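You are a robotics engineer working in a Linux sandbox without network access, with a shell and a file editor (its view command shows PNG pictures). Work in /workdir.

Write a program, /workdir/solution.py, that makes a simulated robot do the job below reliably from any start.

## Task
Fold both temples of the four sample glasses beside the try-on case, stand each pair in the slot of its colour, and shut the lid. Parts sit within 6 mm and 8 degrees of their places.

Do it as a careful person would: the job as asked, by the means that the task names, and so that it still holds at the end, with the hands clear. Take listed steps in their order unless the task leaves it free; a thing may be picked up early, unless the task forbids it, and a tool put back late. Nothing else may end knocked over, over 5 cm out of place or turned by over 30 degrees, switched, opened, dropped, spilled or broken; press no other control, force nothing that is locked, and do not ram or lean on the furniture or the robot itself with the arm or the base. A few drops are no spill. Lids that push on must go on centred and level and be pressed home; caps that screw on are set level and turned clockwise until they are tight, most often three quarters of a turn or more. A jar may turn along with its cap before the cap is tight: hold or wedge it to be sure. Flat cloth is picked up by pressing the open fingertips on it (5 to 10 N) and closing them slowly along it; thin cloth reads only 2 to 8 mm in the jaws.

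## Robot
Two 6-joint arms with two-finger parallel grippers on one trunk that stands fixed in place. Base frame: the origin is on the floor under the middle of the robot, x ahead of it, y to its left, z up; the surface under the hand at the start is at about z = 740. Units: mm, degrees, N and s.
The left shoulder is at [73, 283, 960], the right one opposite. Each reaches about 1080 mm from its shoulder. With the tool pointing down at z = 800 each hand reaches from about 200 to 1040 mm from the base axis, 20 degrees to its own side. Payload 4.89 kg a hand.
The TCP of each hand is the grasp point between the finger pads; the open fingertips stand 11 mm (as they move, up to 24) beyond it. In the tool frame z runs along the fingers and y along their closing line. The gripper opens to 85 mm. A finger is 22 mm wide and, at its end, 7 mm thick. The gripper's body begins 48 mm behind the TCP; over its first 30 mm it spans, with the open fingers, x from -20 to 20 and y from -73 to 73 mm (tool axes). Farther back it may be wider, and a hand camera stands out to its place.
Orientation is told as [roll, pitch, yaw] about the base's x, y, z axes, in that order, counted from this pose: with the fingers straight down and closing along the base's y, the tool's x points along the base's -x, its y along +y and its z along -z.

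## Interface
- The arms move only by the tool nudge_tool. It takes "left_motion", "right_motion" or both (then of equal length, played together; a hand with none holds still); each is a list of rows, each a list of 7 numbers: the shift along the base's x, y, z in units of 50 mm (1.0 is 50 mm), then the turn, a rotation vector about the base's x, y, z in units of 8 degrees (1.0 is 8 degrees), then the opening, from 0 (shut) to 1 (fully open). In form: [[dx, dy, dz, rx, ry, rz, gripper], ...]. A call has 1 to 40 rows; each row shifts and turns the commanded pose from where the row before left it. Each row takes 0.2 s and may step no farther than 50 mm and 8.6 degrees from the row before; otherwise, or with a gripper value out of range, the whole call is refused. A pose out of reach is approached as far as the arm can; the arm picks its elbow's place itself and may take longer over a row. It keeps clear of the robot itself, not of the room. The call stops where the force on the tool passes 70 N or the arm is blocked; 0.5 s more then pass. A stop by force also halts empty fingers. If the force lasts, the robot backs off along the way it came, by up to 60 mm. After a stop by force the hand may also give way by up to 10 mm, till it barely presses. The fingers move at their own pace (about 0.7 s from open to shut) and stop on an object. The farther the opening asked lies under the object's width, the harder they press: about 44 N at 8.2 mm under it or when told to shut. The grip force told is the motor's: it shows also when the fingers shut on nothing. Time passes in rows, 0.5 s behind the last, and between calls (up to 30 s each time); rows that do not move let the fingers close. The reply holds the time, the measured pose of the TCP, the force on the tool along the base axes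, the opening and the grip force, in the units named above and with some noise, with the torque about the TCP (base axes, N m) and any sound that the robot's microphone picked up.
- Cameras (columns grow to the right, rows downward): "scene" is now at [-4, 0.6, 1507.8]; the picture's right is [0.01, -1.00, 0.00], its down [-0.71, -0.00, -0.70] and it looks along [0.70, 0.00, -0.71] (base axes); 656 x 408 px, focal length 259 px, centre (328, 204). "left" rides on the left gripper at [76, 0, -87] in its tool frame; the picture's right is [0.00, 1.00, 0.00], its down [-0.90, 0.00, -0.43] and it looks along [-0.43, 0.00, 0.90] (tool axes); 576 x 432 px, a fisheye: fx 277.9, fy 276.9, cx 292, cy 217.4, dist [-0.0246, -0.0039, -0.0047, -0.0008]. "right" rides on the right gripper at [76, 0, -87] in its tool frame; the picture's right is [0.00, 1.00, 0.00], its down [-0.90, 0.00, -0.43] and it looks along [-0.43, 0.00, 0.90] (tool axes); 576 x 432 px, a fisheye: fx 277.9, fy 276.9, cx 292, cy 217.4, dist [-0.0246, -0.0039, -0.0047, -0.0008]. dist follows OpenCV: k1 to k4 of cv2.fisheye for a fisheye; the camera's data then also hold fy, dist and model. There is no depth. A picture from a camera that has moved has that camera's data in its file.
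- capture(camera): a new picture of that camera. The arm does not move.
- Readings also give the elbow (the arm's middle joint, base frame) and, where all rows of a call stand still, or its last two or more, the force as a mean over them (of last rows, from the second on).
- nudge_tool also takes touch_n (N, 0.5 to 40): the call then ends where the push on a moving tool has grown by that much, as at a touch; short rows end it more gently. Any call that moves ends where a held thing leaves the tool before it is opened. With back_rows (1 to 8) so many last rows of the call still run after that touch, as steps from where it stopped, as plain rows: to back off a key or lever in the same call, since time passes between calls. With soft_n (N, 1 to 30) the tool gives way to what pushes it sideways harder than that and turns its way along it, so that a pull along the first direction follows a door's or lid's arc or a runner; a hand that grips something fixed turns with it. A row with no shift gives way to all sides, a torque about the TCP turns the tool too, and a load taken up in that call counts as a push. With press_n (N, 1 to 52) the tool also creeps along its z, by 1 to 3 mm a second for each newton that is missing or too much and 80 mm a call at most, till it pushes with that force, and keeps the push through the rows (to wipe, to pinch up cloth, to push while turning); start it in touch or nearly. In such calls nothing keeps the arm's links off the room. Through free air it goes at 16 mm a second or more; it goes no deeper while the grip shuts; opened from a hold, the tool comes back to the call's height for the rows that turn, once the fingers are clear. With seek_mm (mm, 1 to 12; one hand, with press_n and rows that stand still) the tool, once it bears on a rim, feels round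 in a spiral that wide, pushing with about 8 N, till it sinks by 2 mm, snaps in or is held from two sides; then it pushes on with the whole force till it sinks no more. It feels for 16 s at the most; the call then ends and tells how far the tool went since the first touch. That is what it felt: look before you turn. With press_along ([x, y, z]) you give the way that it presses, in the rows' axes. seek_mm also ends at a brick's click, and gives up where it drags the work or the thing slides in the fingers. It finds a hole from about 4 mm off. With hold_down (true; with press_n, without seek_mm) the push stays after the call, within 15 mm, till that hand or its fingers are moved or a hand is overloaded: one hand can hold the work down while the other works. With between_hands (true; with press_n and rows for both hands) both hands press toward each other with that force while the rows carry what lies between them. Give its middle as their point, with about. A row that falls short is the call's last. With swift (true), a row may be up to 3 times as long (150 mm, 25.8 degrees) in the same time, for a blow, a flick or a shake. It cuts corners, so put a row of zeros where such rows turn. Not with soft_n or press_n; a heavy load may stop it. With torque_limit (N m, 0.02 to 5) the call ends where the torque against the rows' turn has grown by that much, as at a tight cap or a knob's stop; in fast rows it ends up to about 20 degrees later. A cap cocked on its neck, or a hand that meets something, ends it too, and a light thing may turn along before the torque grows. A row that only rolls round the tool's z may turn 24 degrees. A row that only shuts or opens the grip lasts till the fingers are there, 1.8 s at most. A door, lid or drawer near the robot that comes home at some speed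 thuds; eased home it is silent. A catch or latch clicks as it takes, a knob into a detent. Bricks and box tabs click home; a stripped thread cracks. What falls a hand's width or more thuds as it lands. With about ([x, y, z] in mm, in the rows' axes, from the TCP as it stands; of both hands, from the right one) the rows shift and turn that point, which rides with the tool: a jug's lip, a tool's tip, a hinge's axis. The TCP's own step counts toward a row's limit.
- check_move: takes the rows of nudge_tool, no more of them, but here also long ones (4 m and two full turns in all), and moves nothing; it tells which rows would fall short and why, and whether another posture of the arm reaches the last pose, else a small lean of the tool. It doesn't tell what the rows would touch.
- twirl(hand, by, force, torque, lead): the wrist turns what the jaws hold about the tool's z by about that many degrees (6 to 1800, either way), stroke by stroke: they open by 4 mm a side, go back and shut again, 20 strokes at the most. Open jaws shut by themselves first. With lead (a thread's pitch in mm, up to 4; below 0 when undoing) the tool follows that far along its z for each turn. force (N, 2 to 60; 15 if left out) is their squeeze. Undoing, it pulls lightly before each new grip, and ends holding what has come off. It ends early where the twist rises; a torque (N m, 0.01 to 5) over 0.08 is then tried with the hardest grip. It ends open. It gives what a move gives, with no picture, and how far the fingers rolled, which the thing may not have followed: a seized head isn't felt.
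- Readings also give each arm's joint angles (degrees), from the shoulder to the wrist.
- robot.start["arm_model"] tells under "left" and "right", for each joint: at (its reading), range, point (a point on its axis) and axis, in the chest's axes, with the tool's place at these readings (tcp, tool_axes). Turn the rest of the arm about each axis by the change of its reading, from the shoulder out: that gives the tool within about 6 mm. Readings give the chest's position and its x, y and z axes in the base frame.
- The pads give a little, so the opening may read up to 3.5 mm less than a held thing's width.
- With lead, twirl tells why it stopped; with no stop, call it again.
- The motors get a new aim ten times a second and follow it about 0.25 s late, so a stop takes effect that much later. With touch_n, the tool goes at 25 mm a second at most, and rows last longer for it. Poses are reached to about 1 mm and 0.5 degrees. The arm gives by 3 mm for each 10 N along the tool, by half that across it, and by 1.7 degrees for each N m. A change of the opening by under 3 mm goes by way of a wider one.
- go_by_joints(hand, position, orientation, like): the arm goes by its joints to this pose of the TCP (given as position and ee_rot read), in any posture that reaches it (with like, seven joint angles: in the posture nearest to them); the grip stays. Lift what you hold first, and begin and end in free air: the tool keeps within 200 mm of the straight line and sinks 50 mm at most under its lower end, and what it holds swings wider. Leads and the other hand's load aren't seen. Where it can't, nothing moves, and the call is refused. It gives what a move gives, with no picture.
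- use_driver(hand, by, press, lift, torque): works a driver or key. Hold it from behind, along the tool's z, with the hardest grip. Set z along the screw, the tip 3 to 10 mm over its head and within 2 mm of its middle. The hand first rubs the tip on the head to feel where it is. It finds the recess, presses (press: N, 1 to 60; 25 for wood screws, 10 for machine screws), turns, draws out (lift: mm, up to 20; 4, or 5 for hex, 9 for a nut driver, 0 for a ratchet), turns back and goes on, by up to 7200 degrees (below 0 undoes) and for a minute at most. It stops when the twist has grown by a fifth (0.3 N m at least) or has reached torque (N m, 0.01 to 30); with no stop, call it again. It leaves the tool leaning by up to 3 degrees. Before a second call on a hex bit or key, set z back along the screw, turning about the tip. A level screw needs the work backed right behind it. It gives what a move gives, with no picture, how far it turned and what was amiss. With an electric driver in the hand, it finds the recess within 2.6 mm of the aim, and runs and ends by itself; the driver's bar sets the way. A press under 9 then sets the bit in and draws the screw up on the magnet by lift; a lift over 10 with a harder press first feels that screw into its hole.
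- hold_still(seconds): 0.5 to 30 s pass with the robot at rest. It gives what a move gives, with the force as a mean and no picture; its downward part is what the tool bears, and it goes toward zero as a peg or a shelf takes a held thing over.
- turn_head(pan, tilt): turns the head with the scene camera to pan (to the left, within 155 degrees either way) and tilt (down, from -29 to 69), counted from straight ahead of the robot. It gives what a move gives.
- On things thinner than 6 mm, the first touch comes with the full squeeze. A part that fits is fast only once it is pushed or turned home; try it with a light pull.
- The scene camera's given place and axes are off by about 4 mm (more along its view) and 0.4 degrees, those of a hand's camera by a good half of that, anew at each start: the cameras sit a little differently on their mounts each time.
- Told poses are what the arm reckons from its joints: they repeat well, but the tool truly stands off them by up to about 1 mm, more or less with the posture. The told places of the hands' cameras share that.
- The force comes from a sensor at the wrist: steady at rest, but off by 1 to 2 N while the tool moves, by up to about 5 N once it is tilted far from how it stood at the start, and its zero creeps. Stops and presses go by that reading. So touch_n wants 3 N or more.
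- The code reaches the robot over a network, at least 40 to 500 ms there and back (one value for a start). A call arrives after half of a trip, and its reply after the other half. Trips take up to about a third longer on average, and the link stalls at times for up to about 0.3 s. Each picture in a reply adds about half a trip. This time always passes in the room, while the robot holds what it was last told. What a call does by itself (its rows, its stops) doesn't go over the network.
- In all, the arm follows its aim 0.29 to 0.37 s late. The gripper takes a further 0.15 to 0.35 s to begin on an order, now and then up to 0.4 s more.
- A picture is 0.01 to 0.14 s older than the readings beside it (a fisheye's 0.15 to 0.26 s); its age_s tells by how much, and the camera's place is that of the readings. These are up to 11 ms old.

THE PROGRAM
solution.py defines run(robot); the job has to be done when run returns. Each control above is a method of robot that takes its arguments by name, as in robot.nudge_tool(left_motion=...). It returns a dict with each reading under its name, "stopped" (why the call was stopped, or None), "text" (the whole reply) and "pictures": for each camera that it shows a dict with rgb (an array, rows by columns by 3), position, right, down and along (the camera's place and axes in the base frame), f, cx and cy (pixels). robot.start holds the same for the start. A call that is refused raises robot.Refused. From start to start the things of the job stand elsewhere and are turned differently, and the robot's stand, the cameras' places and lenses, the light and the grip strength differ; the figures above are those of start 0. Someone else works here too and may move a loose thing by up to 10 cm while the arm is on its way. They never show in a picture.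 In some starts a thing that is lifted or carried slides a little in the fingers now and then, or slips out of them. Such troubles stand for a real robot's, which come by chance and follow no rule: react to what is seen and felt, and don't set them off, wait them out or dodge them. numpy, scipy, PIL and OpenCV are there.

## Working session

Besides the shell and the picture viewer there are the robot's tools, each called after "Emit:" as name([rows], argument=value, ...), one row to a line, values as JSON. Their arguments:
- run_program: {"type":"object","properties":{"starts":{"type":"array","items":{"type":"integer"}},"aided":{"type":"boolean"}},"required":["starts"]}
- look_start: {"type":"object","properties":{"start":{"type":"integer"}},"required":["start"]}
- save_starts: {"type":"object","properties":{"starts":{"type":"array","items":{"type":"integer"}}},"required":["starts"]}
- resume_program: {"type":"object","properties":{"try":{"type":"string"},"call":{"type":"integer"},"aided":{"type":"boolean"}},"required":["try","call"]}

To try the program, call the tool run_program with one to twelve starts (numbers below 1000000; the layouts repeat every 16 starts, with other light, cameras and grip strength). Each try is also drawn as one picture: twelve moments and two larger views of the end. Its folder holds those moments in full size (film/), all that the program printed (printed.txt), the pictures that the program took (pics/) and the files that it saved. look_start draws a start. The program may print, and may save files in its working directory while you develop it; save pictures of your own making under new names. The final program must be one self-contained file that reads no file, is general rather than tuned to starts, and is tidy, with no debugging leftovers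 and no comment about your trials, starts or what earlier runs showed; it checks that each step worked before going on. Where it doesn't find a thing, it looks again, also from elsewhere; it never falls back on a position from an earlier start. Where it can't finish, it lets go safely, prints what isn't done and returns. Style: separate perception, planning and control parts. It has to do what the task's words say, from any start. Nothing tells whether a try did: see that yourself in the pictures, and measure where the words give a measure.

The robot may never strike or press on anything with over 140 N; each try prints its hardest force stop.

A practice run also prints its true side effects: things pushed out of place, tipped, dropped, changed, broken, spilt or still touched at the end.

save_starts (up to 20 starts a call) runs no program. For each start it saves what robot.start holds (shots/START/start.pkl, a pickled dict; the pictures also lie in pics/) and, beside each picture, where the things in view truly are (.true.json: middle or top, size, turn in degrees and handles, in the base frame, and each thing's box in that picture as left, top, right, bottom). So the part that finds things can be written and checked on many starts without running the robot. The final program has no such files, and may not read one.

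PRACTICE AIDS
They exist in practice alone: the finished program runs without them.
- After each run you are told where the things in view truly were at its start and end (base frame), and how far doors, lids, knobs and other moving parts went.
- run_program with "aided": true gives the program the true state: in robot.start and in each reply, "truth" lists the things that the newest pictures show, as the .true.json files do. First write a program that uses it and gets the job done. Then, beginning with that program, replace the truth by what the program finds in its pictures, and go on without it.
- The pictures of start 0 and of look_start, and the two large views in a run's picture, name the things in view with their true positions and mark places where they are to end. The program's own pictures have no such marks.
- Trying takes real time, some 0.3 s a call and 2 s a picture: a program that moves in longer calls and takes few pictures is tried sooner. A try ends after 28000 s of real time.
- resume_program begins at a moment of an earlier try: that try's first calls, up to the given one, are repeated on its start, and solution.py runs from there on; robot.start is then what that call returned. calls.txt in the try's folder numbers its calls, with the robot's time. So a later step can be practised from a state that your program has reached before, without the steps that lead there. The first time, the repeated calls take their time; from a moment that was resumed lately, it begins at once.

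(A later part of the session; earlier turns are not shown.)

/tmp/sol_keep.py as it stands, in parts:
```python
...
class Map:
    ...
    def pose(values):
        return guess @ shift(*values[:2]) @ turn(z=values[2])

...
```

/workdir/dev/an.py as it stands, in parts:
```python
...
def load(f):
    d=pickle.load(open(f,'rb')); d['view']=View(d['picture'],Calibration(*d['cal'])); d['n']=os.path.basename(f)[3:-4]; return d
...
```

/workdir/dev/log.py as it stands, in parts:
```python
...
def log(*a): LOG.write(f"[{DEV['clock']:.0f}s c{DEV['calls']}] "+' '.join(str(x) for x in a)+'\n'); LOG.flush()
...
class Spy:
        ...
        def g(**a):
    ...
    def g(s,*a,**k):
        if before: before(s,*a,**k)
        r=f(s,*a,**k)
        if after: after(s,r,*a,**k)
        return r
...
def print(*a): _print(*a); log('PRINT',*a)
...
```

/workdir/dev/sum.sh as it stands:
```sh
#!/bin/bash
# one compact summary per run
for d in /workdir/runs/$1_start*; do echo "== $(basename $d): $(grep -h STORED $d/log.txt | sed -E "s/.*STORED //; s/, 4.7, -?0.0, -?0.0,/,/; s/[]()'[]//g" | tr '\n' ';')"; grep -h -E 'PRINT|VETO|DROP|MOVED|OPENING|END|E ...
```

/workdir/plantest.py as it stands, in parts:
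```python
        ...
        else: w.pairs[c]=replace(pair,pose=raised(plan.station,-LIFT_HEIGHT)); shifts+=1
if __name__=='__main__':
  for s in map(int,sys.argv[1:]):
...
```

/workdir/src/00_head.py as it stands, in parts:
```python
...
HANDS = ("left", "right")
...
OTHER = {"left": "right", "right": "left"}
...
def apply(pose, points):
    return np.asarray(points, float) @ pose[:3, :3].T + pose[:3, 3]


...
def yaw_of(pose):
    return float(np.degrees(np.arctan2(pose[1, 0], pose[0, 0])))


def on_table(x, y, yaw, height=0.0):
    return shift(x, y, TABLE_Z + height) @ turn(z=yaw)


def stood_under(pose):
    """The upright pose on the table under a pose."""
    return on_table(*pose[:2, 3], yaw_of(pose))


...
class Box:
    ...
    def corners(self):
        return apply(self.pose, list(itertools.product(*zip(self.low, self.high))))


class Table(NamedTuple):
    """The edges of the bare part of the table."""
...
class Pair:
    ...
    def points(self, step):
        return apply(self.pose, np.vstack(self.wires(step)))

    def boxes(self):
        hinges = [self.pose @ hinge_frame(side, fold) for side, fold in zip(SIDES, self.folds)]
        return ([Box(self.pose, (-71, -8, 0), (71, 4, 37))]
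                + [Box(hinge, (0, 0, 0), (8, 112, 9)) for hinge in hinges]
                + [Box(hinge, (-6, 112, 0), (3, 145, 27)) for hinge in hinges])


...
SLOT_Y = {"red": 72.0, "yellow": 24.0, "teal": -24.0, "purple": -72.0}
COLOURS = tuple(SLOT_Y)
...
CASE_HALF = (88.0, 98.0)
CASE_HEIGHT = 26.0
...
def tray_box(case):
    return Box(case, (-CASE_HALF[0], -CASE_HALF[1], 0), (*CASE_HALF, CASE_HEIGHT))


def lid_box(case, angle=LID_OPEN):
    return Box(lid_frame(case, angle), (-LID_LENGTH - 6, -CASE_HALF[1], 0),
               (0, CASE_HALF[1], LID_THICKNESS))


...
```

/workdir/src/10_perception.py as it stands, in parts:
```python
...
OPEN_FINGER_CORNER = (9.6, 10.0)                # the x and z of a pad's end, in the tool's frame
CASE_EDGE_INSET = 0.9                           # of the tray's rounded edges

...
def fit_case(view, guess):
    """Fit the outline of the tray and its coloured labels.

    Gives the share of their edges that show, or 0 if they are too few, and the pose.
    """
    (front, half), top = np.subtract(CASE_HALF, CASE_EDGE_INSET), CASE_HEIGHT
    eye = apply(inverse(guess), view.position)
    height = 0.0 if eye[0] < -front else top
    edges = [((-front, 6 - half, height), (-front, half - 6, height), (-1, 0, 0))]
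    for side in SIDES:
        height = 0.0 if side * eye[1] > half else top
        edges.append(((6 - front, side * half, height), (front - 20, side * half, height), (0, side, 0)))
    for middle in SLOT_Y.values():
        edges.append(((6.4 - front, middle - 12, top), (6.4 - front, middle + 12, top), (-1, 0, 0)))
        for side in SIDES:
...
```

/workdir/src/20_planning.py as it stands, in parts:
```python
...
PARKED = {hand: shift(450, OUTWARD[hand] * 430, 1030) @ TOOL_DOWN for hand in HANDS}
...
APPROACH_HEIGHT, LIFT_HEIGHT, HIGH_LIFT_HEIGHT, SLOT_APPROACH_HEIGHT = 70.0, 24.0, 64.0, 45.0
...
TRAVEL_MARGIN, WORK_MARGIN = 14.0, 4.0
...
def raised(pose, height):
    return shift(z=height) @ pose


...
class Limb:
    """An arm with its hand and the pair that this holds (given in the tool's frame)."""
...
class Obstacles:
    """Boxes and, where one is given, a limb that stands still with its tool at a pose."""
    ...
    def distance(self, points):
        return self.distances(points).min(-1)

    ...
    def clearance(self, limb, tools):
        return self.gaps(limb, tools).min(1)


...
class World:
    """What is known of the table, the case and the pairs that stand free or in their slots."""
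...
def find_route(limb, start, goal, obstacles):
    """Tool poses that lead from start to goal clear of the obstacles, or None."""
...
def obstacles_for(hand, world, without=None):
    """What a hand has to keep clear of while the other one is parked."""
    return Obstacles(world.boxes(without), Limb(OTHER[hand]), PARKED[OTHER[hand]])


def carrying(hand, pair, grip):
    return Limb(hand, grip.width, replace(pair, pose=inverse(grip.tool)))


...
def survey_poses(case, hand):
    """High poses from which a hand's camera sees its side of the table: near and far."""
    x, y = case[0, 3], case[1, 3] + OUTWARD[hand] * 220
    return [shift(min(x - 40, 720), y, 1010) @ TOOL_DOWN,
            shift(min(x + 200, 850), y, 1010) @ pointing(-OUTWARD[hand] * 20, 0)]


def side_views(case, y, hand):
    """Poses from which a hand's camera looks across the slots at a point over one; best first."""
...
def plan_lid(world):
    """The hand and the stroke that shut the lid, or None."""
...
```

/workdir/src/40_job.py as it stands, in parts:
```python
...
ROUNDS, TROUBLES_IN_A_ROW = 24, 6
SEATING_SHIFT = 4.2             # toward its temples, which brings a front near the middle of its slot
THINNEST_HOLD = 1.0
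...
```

Emit:
run_program(starts=[31,34,35,38,39,40,43,47], aided=true)

```text
start 31: the program ran to its end; ended at 575 s after 315 calls; force stops 0; side effects: none; picture: runs/024_start31/film.png
truly, at the start (base frame, mm): try-on case middle [705.0, -73.0, 753.0], turned -86.0 degrees; sample glasses middle [863.0, -336.0, 758.0], turned -150.0 degrees; sample glasses middle [645.0, 120.0, 758.0], turned -37.0 degrees; sample glasses middle [673.0, -255.0, 758.0], turned 163.0 degrees; sample glasses middle [911.0, 88.0, 758.0], turned 11.0 degrees; yellow left temple middle [631.0, 219.0, 747.0], turned to -0.0 degrees (shut 0.0, open 89.0); yellow right temple middle [743.0, 136.0, 747.0], turned to -0.0 degrees (shut 0.0, open 89.0); purple left temple middle [829.0, 146.0, 747.0], turned to 0.0 degrees (shut 0.0, open 89.0); thumb nut middle [627.0, 385.0, 747.0], turned -90.0 degrees; try-on case lid middle [847.0, -62.0, 842.0], turned to 112.0 degrees (shut 0.0, open 112.0); teal right temple middle [585.0, -303.0, 747.0], turned to 0.0 degrees (shut 0.0, open 89.0); eye shade middle [797.0, 400.0, 747.0], turned -90.0 degrees; teal left temple middle [719.0, -344.0, 747.0], turned to 0.0 degrees (shut 0.0, open 89.0); edging block middle [613.0, -500.0, 756.0], turned -90.0 degrees; edging block middle [658.0, -500.0, 756.0], turned -90.0 degrees; telescope bridge middle [664.0, 465.0, 753.0], turned -90.0 degrees
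truly, at the end (base frame, mm): try-on case middle [705.0, -73.0, 753.0], turned -86.0 degrees; sample glasses middle [699.0, 1.0, 763.0], turned -176.0 degrees; sample glasses middle [702.0, -52.0, 763.0], turned 4.0 degrees; sample glasses middle [708.0, -101.0, 763.0], turned 5.0 degrees; sample glasses middle [710.0, -149.0, 763.0], turned 4.0 degrees; edging block middle [613.0, -500.0, 756.0], turned -90.0 degrees; thumb nut middle [627.0, 385.0, 747.0], turned -90.0 degrees; edging block middle [658.0, -500.0, 756.0], turned -90.0 degrees; tinted blank middle [628.0, -577.0, 764.0], turned -55.0 degrees; marker arm middle [649.0, 555.0, 750.0], turned -90.0 degrees; telescope bridge middle [664.0, 465.0, 753.0], turned -90.0 degrees; edging block middle [703.0, -500.0, 756.0], turned -90.0 degrees; job ticket middle [745.0, -512.0, 773.0], turned -90.0 degrees; tinted blank middle [713.0, -577.0, 764.0], turned -115.0 degrees; blank board middle [723.0, -543.0, 750.0], turned -90.0 degrees; eyepiece middle [802.0, 475.0, 756.0], turned -90.0 degrees
truly, parts that move: yellow left temple turns from 0 (shut) to 89 (open) degrees: -0 at the start, -0 to 85.2 on the way, 85.2 at the end; yellow right temple turns from 0 (shut) to 89 (open) degrees: -0 at the start, -0 to 89 on the way, 89 at the end; purple left temple turns from 0 (shut) to 89 (open) degrees: 0 at the start, 0 to 89 on the way, 89 at the end; try-on case lid turns from 0 (shut) to 112 (open) degrees: 112 at the start, -0 to 112 on the way, -0 at the end; teal right temple turns from 0 (shut) to 89 (open) degrees: 0 at the start, 0 to 89 on the way, 89 at the end; teal left temple turns from 0 (shut) to 89 (open) degrees: 0 at the start, 0 to 85.2 on the way, 85.2 at the end; purple right temple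 turns from 0 (shut) to 89 (open) degrees: 0 at the start, 0 to 85.2 on the way, 85.2 at the end; red left temple turns from 0 (shut) to 89 (open) degrees: 0 at the start, 0 to 89 on the way, 89 at the end
All four pairs are stored and the lid is shut.

start 34: the program ran to its end; ended at 493 s after 288 calls; force stops 0; side effects: none; picture: runs/024_start34/film.png
truly, at the start (base frame, mm): try-on case middle [763.0, -143.0, 753.0], turned -109.0 degrees; sample glasses middle [829.0, -340.0, 758.0], turned -177.0 degrees; sample glasses middle [655.0, 5.0, 758.0], turned -1.0 degrees; sample glasses middle [649.0, -337.0, 758.0], turned 171.0 degrees; sample glasses middle [799.0, 90.0, 758.0], turned -20.0 degrees; yellow left temple middle [586.0, 77.0, 747.0], turned to -0.0 degrees (shut 0.0, open 89.0); purple left temple middle [758.0, 181.0, 747.0], turned to 0.0 degrees (shut 0.0, open 89.0); yellow right temple middle [726.0, 75.0, 747.0], turned to -0.0 degrees (shut 0.0, open 89.0); thumb nut middle [627.0, 335.0, 747.0], turned -90.0 degrees; teal right temple middle [569.0, -397.0, 747.0], turned to 0.0 degrees (shut 0.0, open 89.0); eye shade middle [797.0, 350.0, 747.0], turned -90.0 degrees; telescope bridge middle [664.0, 415.0, 753.0], turned -90.0 degrees; edging block middle [613.0, -550.0, 756.0], turned -90.0 degrees; purple right temple middle [889.0, 132.0, 747.0], turned to 0.0 degrees (shut 0.0, open 89.0); teal left temple middle [707.0, -419.0, 747.0], turned to 0.0 degrees (shut 0.0, open 89.0); edging block middle [658.0, -550.0, 756.0], turned -90.0 degrees
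truly, at the end (base frame, mm): try-on case middle [763.0, -143.0, 753.0], turned -109.0 degrees; sample glasses middle [785.0, -73.0, 763.0], turned 161.0 degrees; sample glasses middle [769.0, -122.0, 763.0], turned -18.0 degrees; sample glasses middle [755.0, -162.0, 763.0], turned 161.0 degrees; sample glasses middle [737.0, -213.0, 763.0], turned -18.0 degrees; edging block middle [613.0, -550.0, 756.0], turned -90.0 degrees; thumb nut middle [627.0, 335.0, 747.0], turned -90.0 degrees; marker arm middle [649.0, 505.0, 750.0], turned -90.0 degrees; edging block middle [658.0, -550.0, 756.0], turned -90.0 degrees; telescope bridge middle [664.0, 415.0, 753.0], turned -90.0 degrees; tinted blank middle [628.0, -627.0, 764.0], turned -55.0 degrees; edging block middle [703.0, -550.0, 756.0], turned -90.0 degrees; job ticket middle [745.0, -562.0, 773.0], turned -90.0 degrees; tinted blank middle [713.0, -627.0, 764.0], turned -115.0 degrees; blank board middle [723.0, -593.0, 750.0], turned -90.0 degrees; eyepiece middle [802.0, 425.0, 756.0], turned -90.0 degrees
truly, parts that move: yellow left temple turns from 0 (shut) to 89 (open) degrees: -0 at the start, -0 to 85.2 on the way, 85.2 at the end; purple left temple turns from 0 (shut) to 89 (open) degrees: 0 at the start, 0 to 85.2 on the way, 85.2 at the end; yellow right temple turns from 0 (shut) to 89 (open) degrees: -0 at the start, -0 to 89 on the way, 89 at the end; teal right temple turns from 0 (shut) to 89 (open) degrees: 0 at the start, 0 to 85.2 on the way, 85.2 at the end; purple right temple turns from 0 (shut) to 89 (open) degrees: 0 at the start, 0 to 89 on the way, 89 at the end; teal left temple turns from 0 (shut) to 89 (open) degrees: 0 at the start, 0 to 89 on the way, 89 at the end; try-on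 case lid turns from 0 (shut) to 112 (open) degrees: 112 at the start, -0 to 112 on the way, -0 at the end; red left temple turns from 0 (shut) to 89 (open) degrees: 0 at the start, 0 to 89 on the way, 89 at the end
All four pairs are stored and the lid is shut.

start 35: the program ran to its end; ended at 584 s after 293 calls; force stops 0; side effects: none; picture: runs/024_start35/film.png
truly, at the start (base frame, mm): try-on case middle [819.0, -22.0, 753.0], turned -110.0 degrees; sample glasses middle [892.0, -204.0, 758.0], turned 174.0 degrees; sample glasses middle [699.0, 168.0, 758.0], turned 22.0 degrees; sample glasses middle [718.0, -281.0, 758.0], turned 147.0 degrees; sample glasses middle [918.0, 167.0, 758.0], turned -5.0 degrees; yellow left temple middle [607.0, 208.0, 747.0], turned to 0.0 degrees (shut 0.0, open 89.0); yellow right temple middle [737.0, 261.0, 747.0], turned to 0.0 degrees (shut 0.0, open 89.0); thumb nut middle [677.0, 385.0, 747.0], turned -90.0 degrees; teal right temple middle [620.0, -303.0, 747.0], turned to 0.0 degrees (shut 0.0, open 89.0); teal left temple middle [738.0, -379.0, 747.0], turned to 0.0 degrees (shut 0.0, open 89.0); edging block middle [663.0, -500.0, 756.0], turned -90.0 degrees; edging block middle [708.0, -500.0, 756.0], turned -90.0 degrees; telescope bridge middle [714.0, 465.0, 753.0], turned -90.0 degrees; purple left temple middle [854.0, 244.0, 747.0], turned to 0.0 degrees (shut 0.0, open 89.0); edging block middle [753.0, -500.0, 756.0], turned -90.0 degrees; red right temple middle [815.0, -268.0, 747.0], turned to 0.0 degrees (shut 0.0, open 89.0)
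truly, at the end (base frame, mm): try-on case middle [819.0, -22.0, 753.0], turned -110.0 degrees; sample glasses middle [842.0, 48.0, 763.0], turned 160.0 degrees; sample glasses middle [828.0, 3.0, 763.0], turned 160.0 degrees; sample glasses middle [809.0, -48.0, 763.0], turned -20.0 degrees; sample glasses middle [791.0, -91.0, 763.0], turned -20.0 degrees; edging block middle [663.0, -500.0, 756.0], turned -90.0 degrees; thumb nut middle [677.0, 385.0, 747.0], turned -90.0 degrees; tinted blank middle [678.0, -577.0, 764.0], turned -55.0 degrees; edging block middle [708.0, -500.0, 756.0], turned -90.0 degrees; marker arm middle [699.0, 555.0, 750.0], turned -90.0 degrees; telescope bridge middle [714.0, 465.0, 753.0], turned -90.0 degrees; edging block middle [753.0, -500.0, 756.0], turned -90.0 degrees; tinted blank middle [763.0, -577.0, 764.0], turned -115.0 degrees; job ticket middle [795.0, -512.0, 773.0], turned -90.0 degrees; blank board middle [773.0, -543.0, 750.0], turned -90.0 degrees
truly, parts that move: yellow left temple turns from 0 (shut) to 89 (open) degrees: 0 at the start, 0 to 89 on the way, 89 at the end; yellow right temple turns from 0 (shut) to 89 (open) degrees: 0 at the start, 0 to 85.2 on the way, 85.2 at the end; teal right temple turns from 0 (shut) to 89 (open) degrees: 0 at the start, 0 to 89 on the way, 89 at the end; teal left temple turns from 0 (shut) to 89 (open) degrees: 0 at the start, 0 to 85.2 on the way, 85.2 at the end; purple left temple turns from 0 (shut) to 89 (open) degrees: 0 at the start, 0 to 85.2 on the way, 85.2 at the end; red right temple turns from 0 (shut) to 89 (open) degrees: 0 at the start, 0 to 85.2 on the way, 85.2 at the end; purple right temple turns from 0 (shut) to 89 (open) degrees: 0 at the start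, 0 to 89 on the way, 89 at the end; try-on case lid turns from 0 (shut) to 112 (open) degrees: 112 at the start, -0 to 112 on the way, -0 at the end
All four pairs are stored and the lid is shut.

start 38: the program ran to its end; ended at 589 s after 332 calls; force stops 0; side effects: none; picture: runs/024_start38/film.png
truly, at the start (base frame, mm): try-on case middle [689.0, 33.0, 753.0], turned -107.0 degrees; sample glasses middle [829.0, -121.0, 758.0], turned 174.0 degrees; sample glasses middle [609.0, 194.0, 758.0], turned -7.0 degrees; sample glasses middle [620.0, -158.0, 758.0], turned 163.0 degrees; sample glasses middle [898.0, 134.0, 758.0], turned 34.0 degrees; teal left temple middle [666.0, -247.0, 747.0], turned to 0.0 degrees (shut 0.0, open 89.0); teal right temple middle [532.0, -207.0, 747.0], turned to 0.0 degrees (shut 0.0, open 89.0); edging block middle [608.0, -450.0, 756.0], turned -90.0 degrees; edging block middle [563.0, -450.0, 756.0], turned -90.0 degrees; edging block middle [653.0, -450.0, 756.0], turned -90.0 degrees; job ticket middle [695.0, -462.0, 773.0], turned -90.0 degrees; red right temple middle [752.0, -185.0, 747.0], turned to 0.0 degrees (shut 0.0, open 89.0); eye shade middle [747.0, 450.0, 747.0], turned -90.0 degrees; tinted blank middle [578.0, -527.0, 764.0], turned -55.0 degrees; job ticket middle [765.0, -462.0, 773.0], turned -90.0 degrees; blank board middle [673.0, -493.0, 750.0], turned -90.0 degrees
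truly, at the end (base frame, mm): try-on case middle [689.0, 33.0, 753.0], turned -107.0 degrees; sample glasses middle [708.0, 100.0, 763.0], turned -17.0 degrees; sample glasses middle [694.0, 53.0, 763.0], turned -17.0 degrees; sample glasses middle [681.0, 8.0, 763.0], turned -17.0 degrees; sample glasses middle [667.0, -33.0, 763.0], turned 163.0 degrees; edging block middle [563.0, -450.0, 756.0], turned -90.0 degrees; thumb nut middle [577.0, 435.0, 747.0], turned -90.0 degrees; tinted blank middle [578.0, -527.0, 764.0], turned -55.0 degrees; edging block middle [608.0, -450.0, 756.0], turned -90.0 degrees; edging block middle [653.0, -450.0, 756.0], turned -90.0 degrees; telescope bridge middle [614.0, 515.0, 753.0], turned -90.0 degrees; tinted blank middle [663.0, -527.0, 764.0], turned -115.0 degrees; job ticket middle [695.0, -462.0, 773.0], turned -90.0 degrees; marker arm middle [599.0, 605.0, 750.0], turned -90.0 degrees; blank board middle [673.0, -493.0, 750.0], turned -90.0 degrees; job ticket middle [765.0, -462.0, 773.0], turned -90.0 degrees
truly, parts that move: teal left temple turns from 0 (shut) to 89 (open) degrees: 0 at the start, 0 to 85.2 on the way, 85.2 at the end; teal right temple turns from 0 (shut) to 89 (open) degrees: 0 at the start, 0 to 89 on the way, 89 at the end; red right temple turns from 0 (shut) to 89 (open) degrees: 0 at the start, 0 to 85.2 on the way, 85.2 at the end; purple right temple turns from 0 (shut) to 89 (open) degrees: 0 at the start, 0 to 85.2 on the way, 85.2 at the end; purple left temple turns from 0 (shut) to 89 (open) degrees: 0 at the start, 0 to 89 on the way, 89 at the end; yellow right temple turns from 0 (shut) to 89 (open) degrees: 0 at the start, 0 to 89 on the way, 89 at the end; try-on case lid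 turns from 0 (shut) to 112 (open) degrees: 112 at the start, -0 to 112 on the way, -0 at the end; yellow left temple turns from 0 (shut) to 89 (open) degrees: 0 at the start, 0 to 85.3 on the way, 85.2 at the end
All four pairs are stored and the lid is shut.

start 39: the program ran to its end; ended at 684 s after 308 calls; force stops 0; side effects: none; picture: runs/024_start39/film.png
truly, at the start (base frame, mm): try-on case middle [694.0, -10.0, 753.0], turned -93.0 degrees; sample glasses middle [907.0, -95.0, 758.0], turned 157.0 degrees; sample glasses middle [626.0, 168.0, 758.0], turned -1.0 degrees; sample glasses middle [681.0, -231.0, 758.0], turned -130.0 degrees; sample glasses middle [900.0, 154.0, 758.0], turned -8.0 degrees; yellow left temple middle [558.0, 241.0, 747.0], turned to 0.0 degrees (shut 0.0, open 89.0); teal right temple middle [691.0, -330.0, 747.0], turned to -0.0 degrees (shut 0.0, open 89.0); thumb nut middle [577.0, 435.0, 747.0], turned -90.0 degrees; yellow right temple middle [698.0, 238.0, 747.0], turned to 0.0 degrees (shut 0.0, open 89.0); teal left temple middle [781.0, -223.0, 747.0], turned to -0.0 degrees (shut 0.0, open 89.0); edging block middle [563.0, -450.0, 756.0], turned -90.0 degrees; edging block middle [608.0, -450.0, 756.0], turned -90.0 degrees; try-on case lid middle [836.0, -18.0, 842.0], turned to 112.0 degrees (shut 0.0, open 112.0); telescope bridge middle [614.0, 515.0, 753.0], turned -90.0 degrees; eye shade middle [747.0, 450.0, 747.0], turned -90.0 degrees; red right temple middle [815.0, -135.0, 747.0], turned to 0.0 degrees (shut 0.0, open 89.0)
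truly, at the end (base frame, mm): try-on case middle [694.0, -10.0, 753.0], turned -93.0 degrees; sample glasses middle [695.0, 60.0, 763.0], turned -3.0 degrees; sample glasses middle [695.0, 12.0, 763.0], turned -3.0 degrees; sample glasses middle [690.0, -31.0, 763.0], turned 177.0 degrees; sample glasses middle [689.0, -85.0, 763.0], turned -2.0 degrees; edging block middle [563.0, -450.0, 756.0], turned -90.0 degrees; thumb nut middle [577.0, 435.0, 747.0], turned -90.0 degrees; tinted blank middle [578.0, -527.0, 764.0], turned -55.0 degrees; edging block middle [608.0, -450.0, 756.0], turned -90.0 degrees; edging block middle [653.0, -450.0, 756.0], turned -90.0 degrees; telescope bridge middle [614.0, 515.0, 753.0], turned -90.0 degrees; tinted blank middle [663.0, -527.0, 764.0], turned -115.0 degrees; job ticket middle [695.0, -462.0, 773.0], turned -90.0 degrees; marker arm middle [599.0, 605.0, 750.0], turned -90.0 degrees; blank board middle [673.0, -493.0, 750.0], turned -90.0 degrees; job ticket middle [765.0, -462.0, 773.0], turned -90.0 degrees
truly, parts that move: yellow left temple turns from 0 (shut) to 89 (open) degrees: 0 at the start, 0 to 85.3 on the way, 85.2 at the end; teal right temple turns from 0 (shut) to 89 (open) degrees: -0 at the start, -0 to 85.2 on the way, 85.2 at the end; yellow right temple turns from 0 (shut) to 89 (open) degrees: 0 at the start, 0 to 89 on the way, 89 at the end; teal left temple turns from 0 (shut) to 89 (open) degrees: -0 at the start, -0 to 89 on the way, 89 at the end; try-on case lid turns from 0 (shut) to 112 (open) degrees: 112 at the start, -0 to 112 on the way, -0 at the end; red right temple turns from 0 (shut) to 89 (open) degrees: 0 at the start, 0 to 89 on the way, 89 at the end; purple left temple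 turns from 0 (shut) to 89 (open) degrees: 0 at the start, 0 to 85.2 on the way, 85.2 at the end; purple right temple turns from 0 (shut) to 89 (open) degrees: 0 at the start, 0 to 89 on the way, 89 at the end
All four pairs are stored and the lid is shut.

start 40: the program ran to its end; ended at 559 s after 284 calls; force stops 0; side effects: none; picture: runs/024_start40/film.png
truly, at the start (base frame, mm): try-on case middle [670.0, 56.0, 753.0], turned -63.0 degrees; sample glasses middle [846.0, -125.0, 758.0], turned 170.0 degrees; sample glasses middle [578.0, 261.0, 758.0], turned 33.0 degrees; sample glasses middle [688.0, -183.0, 758.0], turned 174.0 degrees; sample glasses middle [731.0, 281.0, 758.0], turned 9.0 degrees; yellow right temple middle [598.0, 359.0, 747.0], turned to 0.0 degrees (shut 0.0, open 89.0); purple left temple middle [651.0, 340.0, 747.0], turned to 0.0 degrees (shut 0.0, open 89.0); teal right temple middle [611.0, -246.0, 747.0], turned to 0.1 degrees (shut 0.0, open 89.0); yellow left temple middle [481.0, 283.0, 747.0], turned to 0.0 degrees (shut 0.0, open 89.0); try-on case lid middle [797.0, 121.0, 842.0], turned to 112.0 degrees (shut 0.0, open 112.0); red right temple middle [765.0, -183.0, 747.0], turned to 0.4 degrees (shut 0.0, open 89.0); teal left temple middle [750.0, -262.0, 747.0], turned to -0.0 degrees (shut 0.0, open 89.0); purple right temple middle [789.0, 362.0, 747.0], turned to 0.0 degrees (shut 0.0, open 89.0); thumb nut middle [527.0, 485.0, 747.0], turned -90.0 degrees; job ticket middle [645.0, -412.0, 773.0], turned -90.0 degrees; edging block middle [603.0, -400.0, 756.0], turned -90.0 degrees
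truly, at the end (base frame, mm): try-on case middle [670.0, 56.0, 753.0], turned -63.0 degrees; tinted blank middle [528.0, -477.0, 764.0], turned -55.0 degrees; edging block middle [513.0, -400.0, 756.0], turned -90.0 degrees; edging block middle [558.0, -400.0, 756.0], turned -90.0 degrees; thumb nut middle [527.0, 485.0, 747.0], turned -90.0 degrees; edging block middle [603.0, -400.0, 756.0], turned -90.0 degrees; tinted blank middle [613.0, -477.0, 764.0], turned -115.0 degrees; job ticket middle [645.0, -412.0, 773.0], turned -90.0 degrees; blank board middle [623.0, -443.0, 750.0], turned -90.0 degrees; telescope bridge middle [564.0, 565.0, 753.0], turned -90.0 degrees; tinted blank middle [698.0, -477.0, 764.0], turned -30.0 degrees; job ticket middle [715.0, -412.0, 773.0], turned -90.0 degrees; marker arm middle [549.0, 655.0, 750.0], turned -90.0 degrees; eye shade middle [697.0, 500.0, 747.0], turned -90.0 degrees; job ticket middle [750.0, -412.0, 773.0], turned -90.0 degrees; eyepiece middle [702.0, 575.0, 756.0], turned -90.0 degrees
truly, parts that move: yellow right temple turns from 0 (shut) to 89 (open) degrees: 0 at the start, 0 to 85.2 on the way, 85.2 at the end; purple left temple turns from 0 (shut) to 89 (open) degrees: 0 at the start, 0 to 85.2 on the way, 85.2 at the end; teal right temple turns from 0 (shut) to 89 (open) degrees: 0.1 at the start, 0.1 to 85.2 on the way, 85.2 at the end; yellow left temple turns from 0 (shut) to 89 (open) degrees: 0 at the start, 0 to 89 on the way, 89 at the end; try-on case lid turns from 0 (shut) to 112 (open) degrees: 112 at the start, -0 to 112 on the way, -0 at the end; red right temple turns from 0 (shut) to 89 (open) degrees: 0.4 at the start, 0.3 to 85.2 on the way, 85.2 at the end; teal left temple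 turns from 0 (shut) to 89 (open) degrees: -0 at the start, -0 to 89 on the way, 89 at the end; purple right temple turns from 0 (shut) to 89 (open) degrees: 0 at the start, 0 to 89 on the way, 89 at the end
All four pairs are stored and the lid is shut.

start 43: the program ran to its end; ended at 594 s after 281 calls; force stops 0; side effects: none; picture: runs/024_start43/film.png
truly, at the start (base frame, mm): try-on case middle [781.0, 41.0, 753.0], turned -98.0 degrees; sample glasses middle [828.0, -149.0, 758.0], turned -140.0 degrees; sample glasses middle [660.0, 244.0, 758.0], turned 24.0 degrees; sample glasses middle [675.0, -137.0, 758.0], turned 153.0 degrees; sample glasses middle [845.0, 265.0, 758.0], turned -17.0 degrees; teal right temple middle [580.0, -169.0, 747.0], turned to 0.0 degrees (shut 0.0, open 89.0); yellow right temple middle [695.0, 337.0, 747.0], turned to 0.0 degrees (shut 0.0, open 89.0); teal left temple middle [706.0, -232.0, 747.0], turned to 0.0 degrees (shut 0.0, open 89.0); yellow left temple middle [567.0, 280.0, 747.0], turned to 0.0 degrees (shut 0.0, open 89.0); thumb nut middle [627.0, 485.0, 747.0], turned -90.0 degrees; purple left temple middle [799.0, 354.0, 747.0], turned to 0.0 degrees (shut 0.0, open 89.0); edging block middle [613.0, -400.0, 756.0], turned -90.0 degrees; edging block middle [658.0, -400.0, 756.0], turned -90.0 degrees; red right temple middle [820.0, -249.0, 747.0], turned to 0.0 degrees (shut 0.0, open 89.0); edging block middle [703.0, -400.0, 756.0], turned -90.0 degrees; job ticket middle [745.0, -412.0, 773.0], turned -90.0 degrees
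truly, at the end (base frame, mm): try-on case middle [781.0, 41.0, 753.0], turned -98.0 degrees; edging block middle [613.0, -400.0, 756.0], turned -90.0 degrees; tinted blank middle [628.0, -477.0, 764.0], turned -55.0 degrees; thumb nut middle [627.0, 485.0, 747.0], turned -90.0 degrees; edging block middle [658.0, -400.0, 756.0], turned -90.0 degrees; edging block middle [703.0, -400.0, 756.0], turned -90.0 degrees; tinted blank middle [713.0, -477.0, 764.0], turned -115.0 degrees; job ticket middle [745.0, -412.0, 773.0], turned -90.0 degrees; telescope bridge middle [664.0, 565.0, 753.0], turned -90.0 degrees; blank board middle [723.0, -443.0, 750.0], turned -90.0 degrees; marker arm middle [649.0, 655.0, 750.0], turned -90.0 degrees; tinted blank middle [798.0, -477.0, 764.0], turned -30.0 degrees; job ticket middle [815.0, -412.0, 773.0], turned -90.0 degrees
truly, parts that move: teal right temple turns from 0 (shut) to 89 (open) degrees: 0 at the start, 0 to 89 on the way, 89 at the end; yellow right temple turns from 0 (shut) to 89 (open) degrees: 0 at the start, 0 to 85.2 on the way, 85.2 at the end; teal left temple turns from 0 (shut) to 89 (open) degrees: 0 at the start, 0 to 85.2 on the way, 85.2 at the end; yellow left temple turns from 0 (shut) to 89 (open) degrees: 0 at the start, 0 to 89 on the way, 89 at the end; purple left temple turns from 0 (shut) to 89 (open) degrees: 0 at the start, 0 to 85.2 on the way, 85.2 at the end; red right temple turns from 0 (shut) to 89 (open) degrees: 0 at the start, 0 to 85.2 on the way, 85.2 at the end; purple right temple turns from 0 (shut) to 89 (open) degrees: 0 at the start, 0 to 89 on the way, 89 at the end; try-on case lid turns from 0 (shut) to 112 (open) degrees: 112 at the start, -0 to 112 on the way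, -0 at the end
All four pairs are stored and the lid is shut.

start 47: the program ran to its end; ended at 649 s after 336 calls; force stops 0; side effects: none; picture: runs/024_start47/film.png
truly, at the start (base frame, mm): try-on case middle [705.0, -73.0, 753.0], turned -86.0 degrees; sample glasses middle [863.0, -336.0, 758.0], turned -150.0 degrees; sample glasses middle [645.0, 120.0, 758.0], turned -37.0 degrees; sample glasses middle [673.0, -255.0, 758.0], turned 163.0 degrees; sample glasses middle [911.0, 88.0, 758.0], turned 11.0 degrees; yellow left temple middle [631.0, 219.0, 747.0], turned to -0.0 degrees (shut 0.0, open 89.0); yellow right temple middle [743.0, 136.0, 747.0], turned to -0.0 degrees (shut 0.0, open 89.0); edging block middle [658.0, -500.0, 756.0], turned -90.0 degrees; job ticket middle [745.0, -512.0, 773.0], turned -90.0 degrees; edging block middle [613.0, -500.0, 756.0], turned -90.0 degrees; edging block middle [703.0, -500.0, 756.0], turned -90.0 degrees; teal left temple middle [719.0, -344.0, 747.0], turned to 0.0 degrees (shut 0.0, open 89.0); teal right temple middle [585.0, -303.0, 747.0], turned to 0.0 degrees (shut 0.0, open 89.0); tinted blank middle [628.0, -577.0, 764.0], turned -55.0 degrees; job ticket middle [815.0, -512.0, 773.0], turned -90.0 degrees; tinted blank middle [713.0, -577.0, 764.0], turned -115.0 degrees
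truly, at the end (base frame, mm): try-on case middle [705.0, -73.0, 753.0], turned -86.0 degrees; sample glasses middle [697.0, 1.0, 763.0], turned -176.0 degrees; sample glasses middle [703.0, -51.0, 763.0], turned 5.0 degrees; sample glasses middle [705.0, -100.0, 763.0], turned 5.0 degrees; sample glasses middle [709.0, -147.0, 763.0], turned 5.0 degrees; edging block middle [613.0, -500.0, 756.0], turned -90.0 degrees; thumb nut middle [627.0, 385.0, 747.0], turned -90.0 degrees; edging block middle [658.0, -500.0, 756.0], turned -90.0 degrees; tinted blank middle [628.0, -577.0, 764.0], turned -55.0 degrees; marker arm middle [649.0, 555.0, 750.0], turned -90.0 degrees; telescope bridge middle [664.0, 465.0, 753.0], turned -90.0 degrees; edging block middle [703.0, -500.0, 756.0], turned -90.0 degrees; job ticket middle [745.0, -512.0, 773.0], turned -90.0 degrees; tinted blank middle [713.0, -577.0, 764.0], turned -115.0 degrees; blank board middle [723.0, -543.0, 750.0], turned -90.0 degrees; eyepiece middle [802.0, 475.0, 756.0], turned -90.0 degrees
truly, parts that move: yellow left temple turns from 0 (shut) to 89 (open) degrees: -0 at the start, -0 to 85.2 on the way, 85.2 at the end; yellow right temple turns from 0 (shut) to 89 (open) degrees: -0 at the start, -0 to 89 on the way, 89 at the end; teal left temple turns from 0 (shut) to 89 (open) degrees: 0 at the start, 0 to 85.2 on the way, 85.2 at the end; teal right temple turns from 0 (shut) to 89 (open) degrees: 0 at the start, 0 to 89 on the way, 89 at the end; try-on case lid turns from 0 (shut) to 112 (open) degrees: 112 at the start, -0 to 112 on the way, -0 at the end; purple left temple turns from 0 (shut) to 89 (open) degrees: 0 at the start, 0 to 89 on the way, 89 at the end; purple right temple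 turns from 0 (shut) to 89 (open) degrees: 0 at the start, 0 to 85.2 on the way, 85.2 at the end; red left temple turns from 0 (shut) to 89 (open) degrees: 0 at the start, 0 to 89 on the way, 89 at the end
Trouble: the right hand was stopped: stopped in row 12 (right hand): the held thing left the tool; the commanded pose is now the measured one.
All four pairs are stored and the lid is shut.
```

```bash
cd /workdir; dev/sum.sh 024 220 | grep -v 'All four'
```

```text
== 024_start31: yellow, -1.5, 21.2, 0.7;teal, 1.0, -28.1, 1.6;red, -0.8, 74.2, -179.7;purple, -0.3, -76.2, 0.3;
[575s c315] END {'purple', 'red', 'teal', 'yellow'} True cpu 63
== 024_start34: teal, -1.1, -21.5, -179.7;yellow, -1.2, 21.8, 1.1;purple, -1.8, -74.7, 1.1;red, -2.0, 73.3, 179.3;
[493s c288] END {'red', 'teal', 'yellow', 'purple'} True cpu 49
== 024_start35: yellow, -0.1, 26.6, -179.7;teal, -0.5, -27.9, -0.1;red, -2.3, 73.6, -179.7;purple, -2.7, -74.4, 0.9;
[584s c293] END {'red', 'teal', 'yellow', 'purple'} True cpu 53
== 024_start38: yellow, -1.1, 20.6, 0.2;teal, -0.3, -26.2, 0.2;red, -1.4, 69.6, 0.1;purple, -1.7, -69.5, -179.9;
[589s c332] END {'purple', 'red', 'teal', 'yellow'} True cpu 64
== 024_start39: yellow, -0.2, 22.0, -0.4;teal, -2.9, -21.2, 179.6;purple, -1.1, -75.2, 0.9;red, -2.7, 70.0, 0.4;
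[684s c308] END {'teal', 'yellow', 'red', 'purple'} True cpu 77
== 024_start40: yellow, 0.7, 27.7, 179.2;teal, 1.2, -19.7, 178.8;purple, -1.0, -74.7, 0.5;red, -2.6, 74.3, 179.2;
[230s c113]    OPENING right 7.7 -> 7.1 34.6 [566.2, -220.0, 766.0] yaw -61.1 lean 1.5 folds [89.2, 85.1] rows 23 right
[559s c284] END {'red', 'purple', 'yellow', 'teal'} True cpu 48
== 024_start43: yellow, -0.8, 27.2, 179.8;teal, -2.2, -27.6, 0.3;red, -2.4, 74.4, 179.8;purple, -0.7, -73.8, 1.1;
[593s c281] END {'yellow', 'teal', 'red', 'purple'} True cpu 45
== 024_start47: yellow, -0.5, 22.1, 0.7;teal, -1.9, -26.9, 1.6;red, -2.8, 74.4, -179.7;purple, -1.2, -74.1, 0.7;
[286s c150]    OPENING right 7.7 -> 0.0 34.4 [863.1, -335.5, 764.3] yaw -150.0 lean 0.2 folds [-0.2, -0.3] rows 40 right
[286s c150] PRINT Trouble: the right hand was stopped: stopped in row 12 (right hand): the held thing left the tool; the commanded pose is now the measured one.
[648s c336] END {'teal', 'purple', 'red', 'yellow'} True cpu 70
```

```bash
cd /workdir && cat > dev/stats.py <<'EOF'
import re,sys,glob,numpy as np
C,H,S=[],[],[]
SL={'red':72,'yellow':24,'teal':-24,'purple':-72}
for d in sys.argv[1:]:
    L=open(d+'/log.txt').read().split('\n'); case=held=None
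    for l in L:
        m=re.search(r'\] case .*true d (\[.*?\]) dyaw (\S+)',l)
        if m: case=eval(m.group(1))+[float(m.group(2))]
        m=re.search(r'\] held .*true (\[.*?\])',l)
        if m: held=eval(m.group(1))
        m=re.search(r"STORED \[\('(\w+)', (\[.*?\])",l)
        if m and case and held:
            v=eval(m.group(2)); rev=abs(v[5])>90; sg=-1 if rev else 1
            C.append(case); H.append([held[0]*sg,held[1]]); S.append([v[0],(v[1]-SL[m.group(1)])*sg,(v[5]+90)%180-90,rev])
np.set_printoptions(precision=2,suppress=True)
for n,a in (('case err',C),('held err',H),('stored',S)): a=np.array(a); print(n,len(a),'mean',a.mean(0),'sd',a.std(0),'min',a.min(0),'max',a.max(0))
S=np.array(S); print('dist front',np.sort(np.hypot(S[:,0],S[:,1]))[-6:],'dist bbox',np.sort(np.hypot(S[:,0],S[:,1]+6.5))[-6:])
EOF
python3 dev/stats.py runs/014_* runs/015_* runs/021_* runs/024_*; python3 - <<'EOF'
import json
T=json.load(open('/workdir/shots/0/pics/000_scene.true.json'))
print({k:(v if k!='things' else None) for k,v in T.items()}); print([t for t in T['things'] if t['name'] in('try-on case','sample glasses')][:2])
EOF
```

```text
case err 112 mean [0.88 0.11 0.02] sd [0.59 0.57 0.35] min [-0.5 -1.8 -0.7] max [2.7 1.3 0.9]
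held err 112 mean [-0.46  0.77] sd [0.7  0.65] min [-2.2 -0.7] max [1.7 2.4]
stored 112 mean [-1.13 -2.72  0.05  0.43] sd [1.06 0.68 0.6  0.49] min [-3.3 -4.4 -1.5  0. ] max [ 1.2 -1.2  1.6  1. ]
dist front [4.26 4.26 4.27 4.38 4.42 4.46] dist bbox [5.1  5.2  5.25 5.41 5.41 5.57]
{'time_s': 0.0, 'things': None}
[{'name': 'try-on case', 'centre': [791.0, 64.0, 753.0], 'size': [196.0, 176.0, 26.0], 'yaw': -79.0, 'tilt': 0, 'foot_top_z': [740.0, 766.0], 'box': [289, 179, 341, 216]}, {'name': 'sample glasses', 'centre': [876.0, -120.0, 758.0], 'size': [142.0, 16.0, 37.0], 'yaw': 166.0, 'tilt': 0, 'foot_top_z': [740.0, 777.0], 'box': [353, 172, 360, 196]}]
```

View /workdir/start0/pics/000_scene.png

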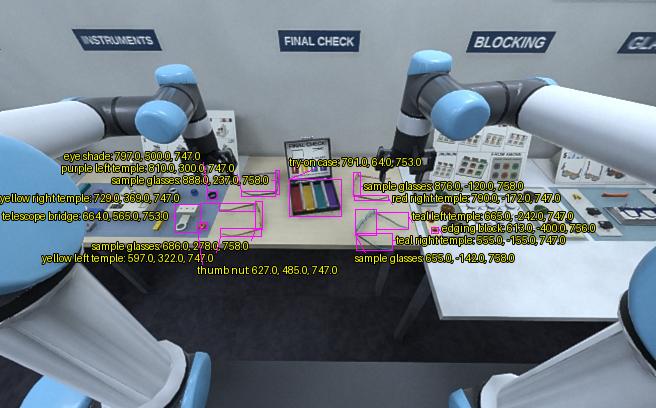

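```bash
cd /workdir && python3 - <<'EOF'
def sub(f,a,b):
    s=open(f).read(); assert s.count(a)==1,(f,a,s.count(a)); open(f,'w').write(s.replace(a,b))
sub('src/10_perception.py',"    (front, half), top = np.subtract(CASE_HALF, CASE_EDGE_INSET), CASE_HEIGHT\n","    front, half, top = CASE_HALF[0], CASE_HALF[1] - CASE_EDGE_INSET, CASE_HEIGHT\n")
sub('src/10_perception.py',"# of the tray's rounded edges","# of the tray's rounded sides")
sub('src/40_job.py',"SEATING_SHIFT = 4.2 ","SEATING_SHIFT = 3.9 ")
EOF
cat > t20a.py <<'EOF'
exec(open('plantest.py').read().split("if __name__")[0])
for s in range(16):
    T=json.load(open(f'shots/{s}/pics/000_scene.true.json'))['things']; c=[t for t in T if t['name']=='try-on case'][0]; G=[t for t in T if t['name']=='sample glasses']
    e=[t for t in T if t['name']=='edging block']; e=min(e,key=lambda t:t['centre'][0])['centre'] if e else None
    fx,cy=round((e[0]-63)/50)*50,e[1]+450
    print(f"{s:2} front {fx} mid {cy:4.0f} | case {c['centre'][0]-fx:4.0f} {c['centre'][1]-cy:4.0f} {c['yaw']+90:4.0f} |",' | '.join(f"{g['centre'][0]-fx:4.0f} {g['centre'][1]-cy:4.0f} {(g['yaw']-180*(i%2==0)+180)%360-180:4.0f}" for i,g in enumerate(G)))
EOF
python3 t20a.py; grep -h table runs/024_*/log.txt | cut -c1-50
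```

```text
 0 front 550 mid   50 | case  241   14   11 |  326 -170  -14 |  136  228   19 |  105 -192  -38 |  338  187    7
[10s c9] table [545.0, 1105.0, -440.0, 355.0] {'le
[10s c9] table [550.0, 1105.0, -495.0, 305.0] {'le
[12s c9] table [595.0, 1155.0, -445.0, 355.0] {'le
[10s c9] table [495.0, 1055.0, -390.0, 405.0] {'le
[13s c9] table [495.0, 1055.0, -390.0, 405.0] {'le
[12s c9] table [445.0, 1010.0, -340.0, 455.0] {'le
[12s c9] table [545.0, 1105.0, -345.0, 450.0] {'le
[11s c9] table [545.0, 1105.0, -440.0, 360.0] {'leTraceback (most recent call last):
  File "/workdir/t20a.py", line 5, in <module>
    fx,cy=round((e[0]-63)/50)*50,e[1]+450
                 ~^^^
TypeError: 'NoneType' object is not subscriptable
```

```bash
cd /workdir && cat > t20a.py <<'EOF'
import glob,re,json,numpy as np
tab={}
for f in glob.glob('runs/0[12]*/log.txt'):
    m=re.search(r'table (\[.*?\])',open(f).read())
    if m: tab.setdefault(int(f.split('start')[1].split('/')[0])%16,[]).append(eval(m.group(1)))
for s in range(16):
    T=json.load(open(f'shots/{s}/pics/000_scene.true.json'))['things']; c=[t for t in T if t['name']=='try-on case'][0]; G=[t for t in T if t['name']=='sample glasses']
    t=np.median(tab[s],0); fx,cy=round(t[0]/50)*50,round((t[2]+t[3])/100)*50
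    print(f"{s:2} {t.astype(int)} front {fx} mid {cy:4.0f} | case {c['centre'][0]-fx:4.0f} {c['centre'][1]-cy:4.0f} {c['yaw']+90:4.0f} |",' | '.join(f"{g['centre'][0]-fx:4.0f} {g['centre'][1]-cy:4.0f} {(g['yaw']-180*(i%2==0)+180)%360-180:4.0f}" for i,g in enumerate(G)))
EOF
python3 t20a.py
```

```text
 0 [ 550 1105 -340  455] front 550 mid   50 | case  241   14   11 |  326 -170  -14 |  136  228   19 |  105 -192  -38 |  338  187    7
 1 [ 495 1055 -345  455] front 500 mid   50 | case  180    8   17 |  331 -196   25 |   91  223  -35 |  106 -210   17 |  362  156    0
 2 [ 550 1105 -495  305] front 550 mid -100 | case  213  -43  -19 |  279 -240    3 |  105  105   -1 |   99 -237   -9 |  249  190  -20
 3 [ 595 1155 -440  355] front 600 mid  -50 | case  219   28  -20 |  292 -154   -6 |   99  218   22 |  118 -231  -33 |  318  217   -5
 4 [ 445 1007 -440  355] front 450 mid  -50 | case  157  -26    2 |  390  -93  -31 |  101  170  -16 |  147 -208  -22 |  359   62  -50
 5 [ 445 1010 -390  400] front 450 mid    0 | case  219  -33   47 |  291 -225   -5 |  101  172    5 |  102 -210   -2 |  323  178    3
 6 [ 495 1055 -395  405] front 500 mid    0 | case  189   33  -17 |  329 -121   -6 |  109  194   -7 |  120 -158  -17 |  398  134   34
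 7 [ 497 1060 -390  405] front 500 mid    0 | case  194  -10   -3 |  407  -95  -23 |  126  168   -1 |  181 -231   50 |  400  155   -8
 8 [ 450 1005 -340  450] front 450 mid   50 | case  220    6   27 |  396 -175  -10 |  128  211   33 |  238 -233   -6 |  281  231    9
 9 [ 545 1105 -490  310] front 550 mid -100 | case  238   21   -7 |  355 -214   24 |  132  243   27 |  156 -177   -1 |  314  222  -18
10 [ 495 1055 -445  355] front 500 mid  -50 | case  234   -3    7 |  286 -204  -10 |  136  223   10 |   98 -206   12 |  319  180    1
11 [ 545 1102 -342  450] front 550 mid   50 | case  231   -9   -8 |  278 -199   40 |  110  194   24 |  125 -187  -27 |  295  215  -17
12 [ 545 1105 -345  450] front 550 mid   50 | case  237  -37  -15 |  299 -234   16 |   92  155   14 |  104 -195   -2 |  341  132    3
13 [ 445 1047 -342  455] front 450 mid   50 | case  176   13  -24 |  303 -182   20 |  100  185   -7 |  133 -186   -5 |  398   91  -16
14 [ 495 1055 -440  355] front 500 mid  -50 | case  236    6  -18 |  300 -215   30 |  107  173   -4 |  143 -169   -2 |  291  176   -9
15 [ 545 1105 -440  355] front 550 mid  -50 | case  155  -23    4 |  313 -286   30 |   95  170  -37 |  123 -205  -17 |  361  138   11
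```

```bash
cd /workdir && cat > t20.py <<'EOF'
exec(open('plantest.py').read().split("if __name__")[0])
def random_world(seed):
    r=np.random.default_rng(seed); fx=r.choice([450,500,550,600]); cy=r.choice([-100,-50,0,50,100])
    case=on_table(fx+r.uniform(150,245),cy+r.uniform(-45,45),np.clip(r.normal(0,22),-50,50)); w=World(Table(fx-5,fx+555,cy-393,cy+405),case)
    for col,sd,far in (('yellow',1,0),('teal',-1,0),('red',-1,1),('purple',1,1)):
        for _ in range(5000):
            x,y=(r.uniform(250,410),r.uniform(60,290)) if far else (r.uniform(90,200),r.uniform(105,250))
            p=Pair(col,on_table(fx+x,cy+sd*y,r.uniform(-50,50)+180*(sd<0))); pts=p.points(8); foot=np.array([q for b in p.boxes() for q in b.corners()])
            body=apply(p.pose,[(a,b,10) for a in range(-70,71,20) for b in range(0,146,20)])
            if pts[:,0].min()<fx+10 or np.abs(pts[:,1]-cy).max()>445: continue
            if Obstacles([tray_box(case),lid_box(case)]).distance(np.vstack([pts,body])).min()<25: continue
            if w.pairs and Obstacles([b for q in w.pairs.values() for b in q.boxes()]).distance(np.vstack([pts,body])).min()<3: continue
            w.pairs[col]=p; break
        else: return random_world(seed+100000)
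    return w
def play2(w):
    todo=list(COLOURS); out=[]; shifts=0
    while todo and shifts<6:
        t0=time.process_time(); order=sorted(todo,key=lambda c:w.pairs[c].pose[0,3])
        for f,c in itertools.product((plan_storing,plan_shifting),order):
            plan=f(w,w.pairs[c])
            if plan: break
        if not plan: return out+[f'NOPLAN {todo} {time.process_time()-t0:.0f}s']
        pair=w.pairs[c]; h=plan.hand; tag=''
        if plan.push:
            seat=plan.grip.seat(w.case,c); tool=raised(seat,SLOT_APPROACH_HEIGHT)@plan.grip.tool
            ob=Obstacles(w.boxes(c),carrying(h,replace(pair,folds=(89,85)),plan.grip),tool); o=OTHER[h]
            if not any(ob.clearance(Limb(o),[p,raised(p,40)]).min()>TRAVEL_MARGIN and find_route(Limb(o),PARKED[o],p,ob) for p in side_views(w.case,SLOT_Y[c],o)): tag='!NOWATCH'
            w.pairs[c]=Pair(c,seat,(89,85)); todo.remove(c)
        else: w.pairs[c]=replace(pair,pose=stood_under(plan.station)); shifts+=1; tag='~'
        out.append(f"{c[0]}{h[0]}{tag}{time.process_time()-t0:.0f}")
    pl=plan_lid(w)
    if not pl or not find_route(Limb(pl[0]),PARKED[pl[0]],pl[1][0],obstacles_for(pl[0],w)): out.append('NOLID')
    for h in HANDS:
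        for p in survey_poses(w.case,h):
            if not find_route(Limb(h,85),PARKED[h],p,obstacles_for(h,w)): out.append('NOSURVEY')
    return out+(['UNDONE'] if todo else [])
if __name__=='__main__':
    for s in range(*map(int,sys.argv[1:3])):
        w=random_world(s); print(s,int(w.table.front+5),w.case[:2,3].round(),round(yaw_of(w.case)),*play2(w),flush=True)
EOF
export OMP_NUM_THREADS=1 OPENBLAS_NUM_THREADS=1; (timeout 570 python3 t20.py 0 100 > /tmp/ra.txt 2>&1 & timeout 570 python3 t20.py 100 200 > /tmp/rb.txt 2>&1; wait); cat /tmp/ra.txt /tmp/rb.txt | wc -l; grep -h -E 'NO|UNDONE|Error' /tmp/ra.txt /tmp/rb.txt; grep -c '~' /tmp/ra.txt /tmp/rb.txt
```

```text
192
2 600 [778. -22.] -50 tl1 yl0 pl1 rr!NOWATCH4
7 600 [835.  75.] -20 yl1 tr1 pl2 rr1 NOLID
30 450 [641. -87.] -5 tl1 yl1 pr1 NOPLAN ['red'] 6s
32 600 [ 804. -111.] 14 tr1 yl0 rr3 NOPLAN ['purple'] 0s
72 600 [751.  76.] -37 yl1 tr1 pl1 NOPLAN ['red'] 0s
73 600 [779. -21.] 7 yl0 tr0 rr2 NOPLAN ['purple'] 0s
77 450 [652.  27.] -35 tr0 yl0 pr1 NOPLAN ['red'] 0s
80 600 [752.   8.] -26 yl1 tl1 pl1 NOPLAN ['red'] 15s
100 600 [807.  81.] 12 tr0 yl0 pl1 NOPLAN ['red'] 0s
140 550 [759.  69.] 50 tr0 yl3 rr1 pl~3 pl!NOWATCH2
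143 600 [843.   1.] 11 tr1 yl0 pl1 rr1 NOLID
154 500 [713. -27.] -33 tr0 yl0 pr1 NOPLAN ['red'] 0s
169 600 [822.  -4.] 23 yl0 tr0 rr2 NOPLAN ['purple'] 0s
170 600 [841.  82.] 50 tr0 yl!NOWATCH3 rr1 NOPLAN ['purple'] 15s
173 600 [ 798. -120.] -39 tl1 yl0 pl0 rr~13 rr!NOWATCH3
192 600 [808.   6.] -34 tl2 yl0 pl1 NOPLAN ['red'] 0s
/tmp/ra.txt:33
/tmp/rb.txt:37
```

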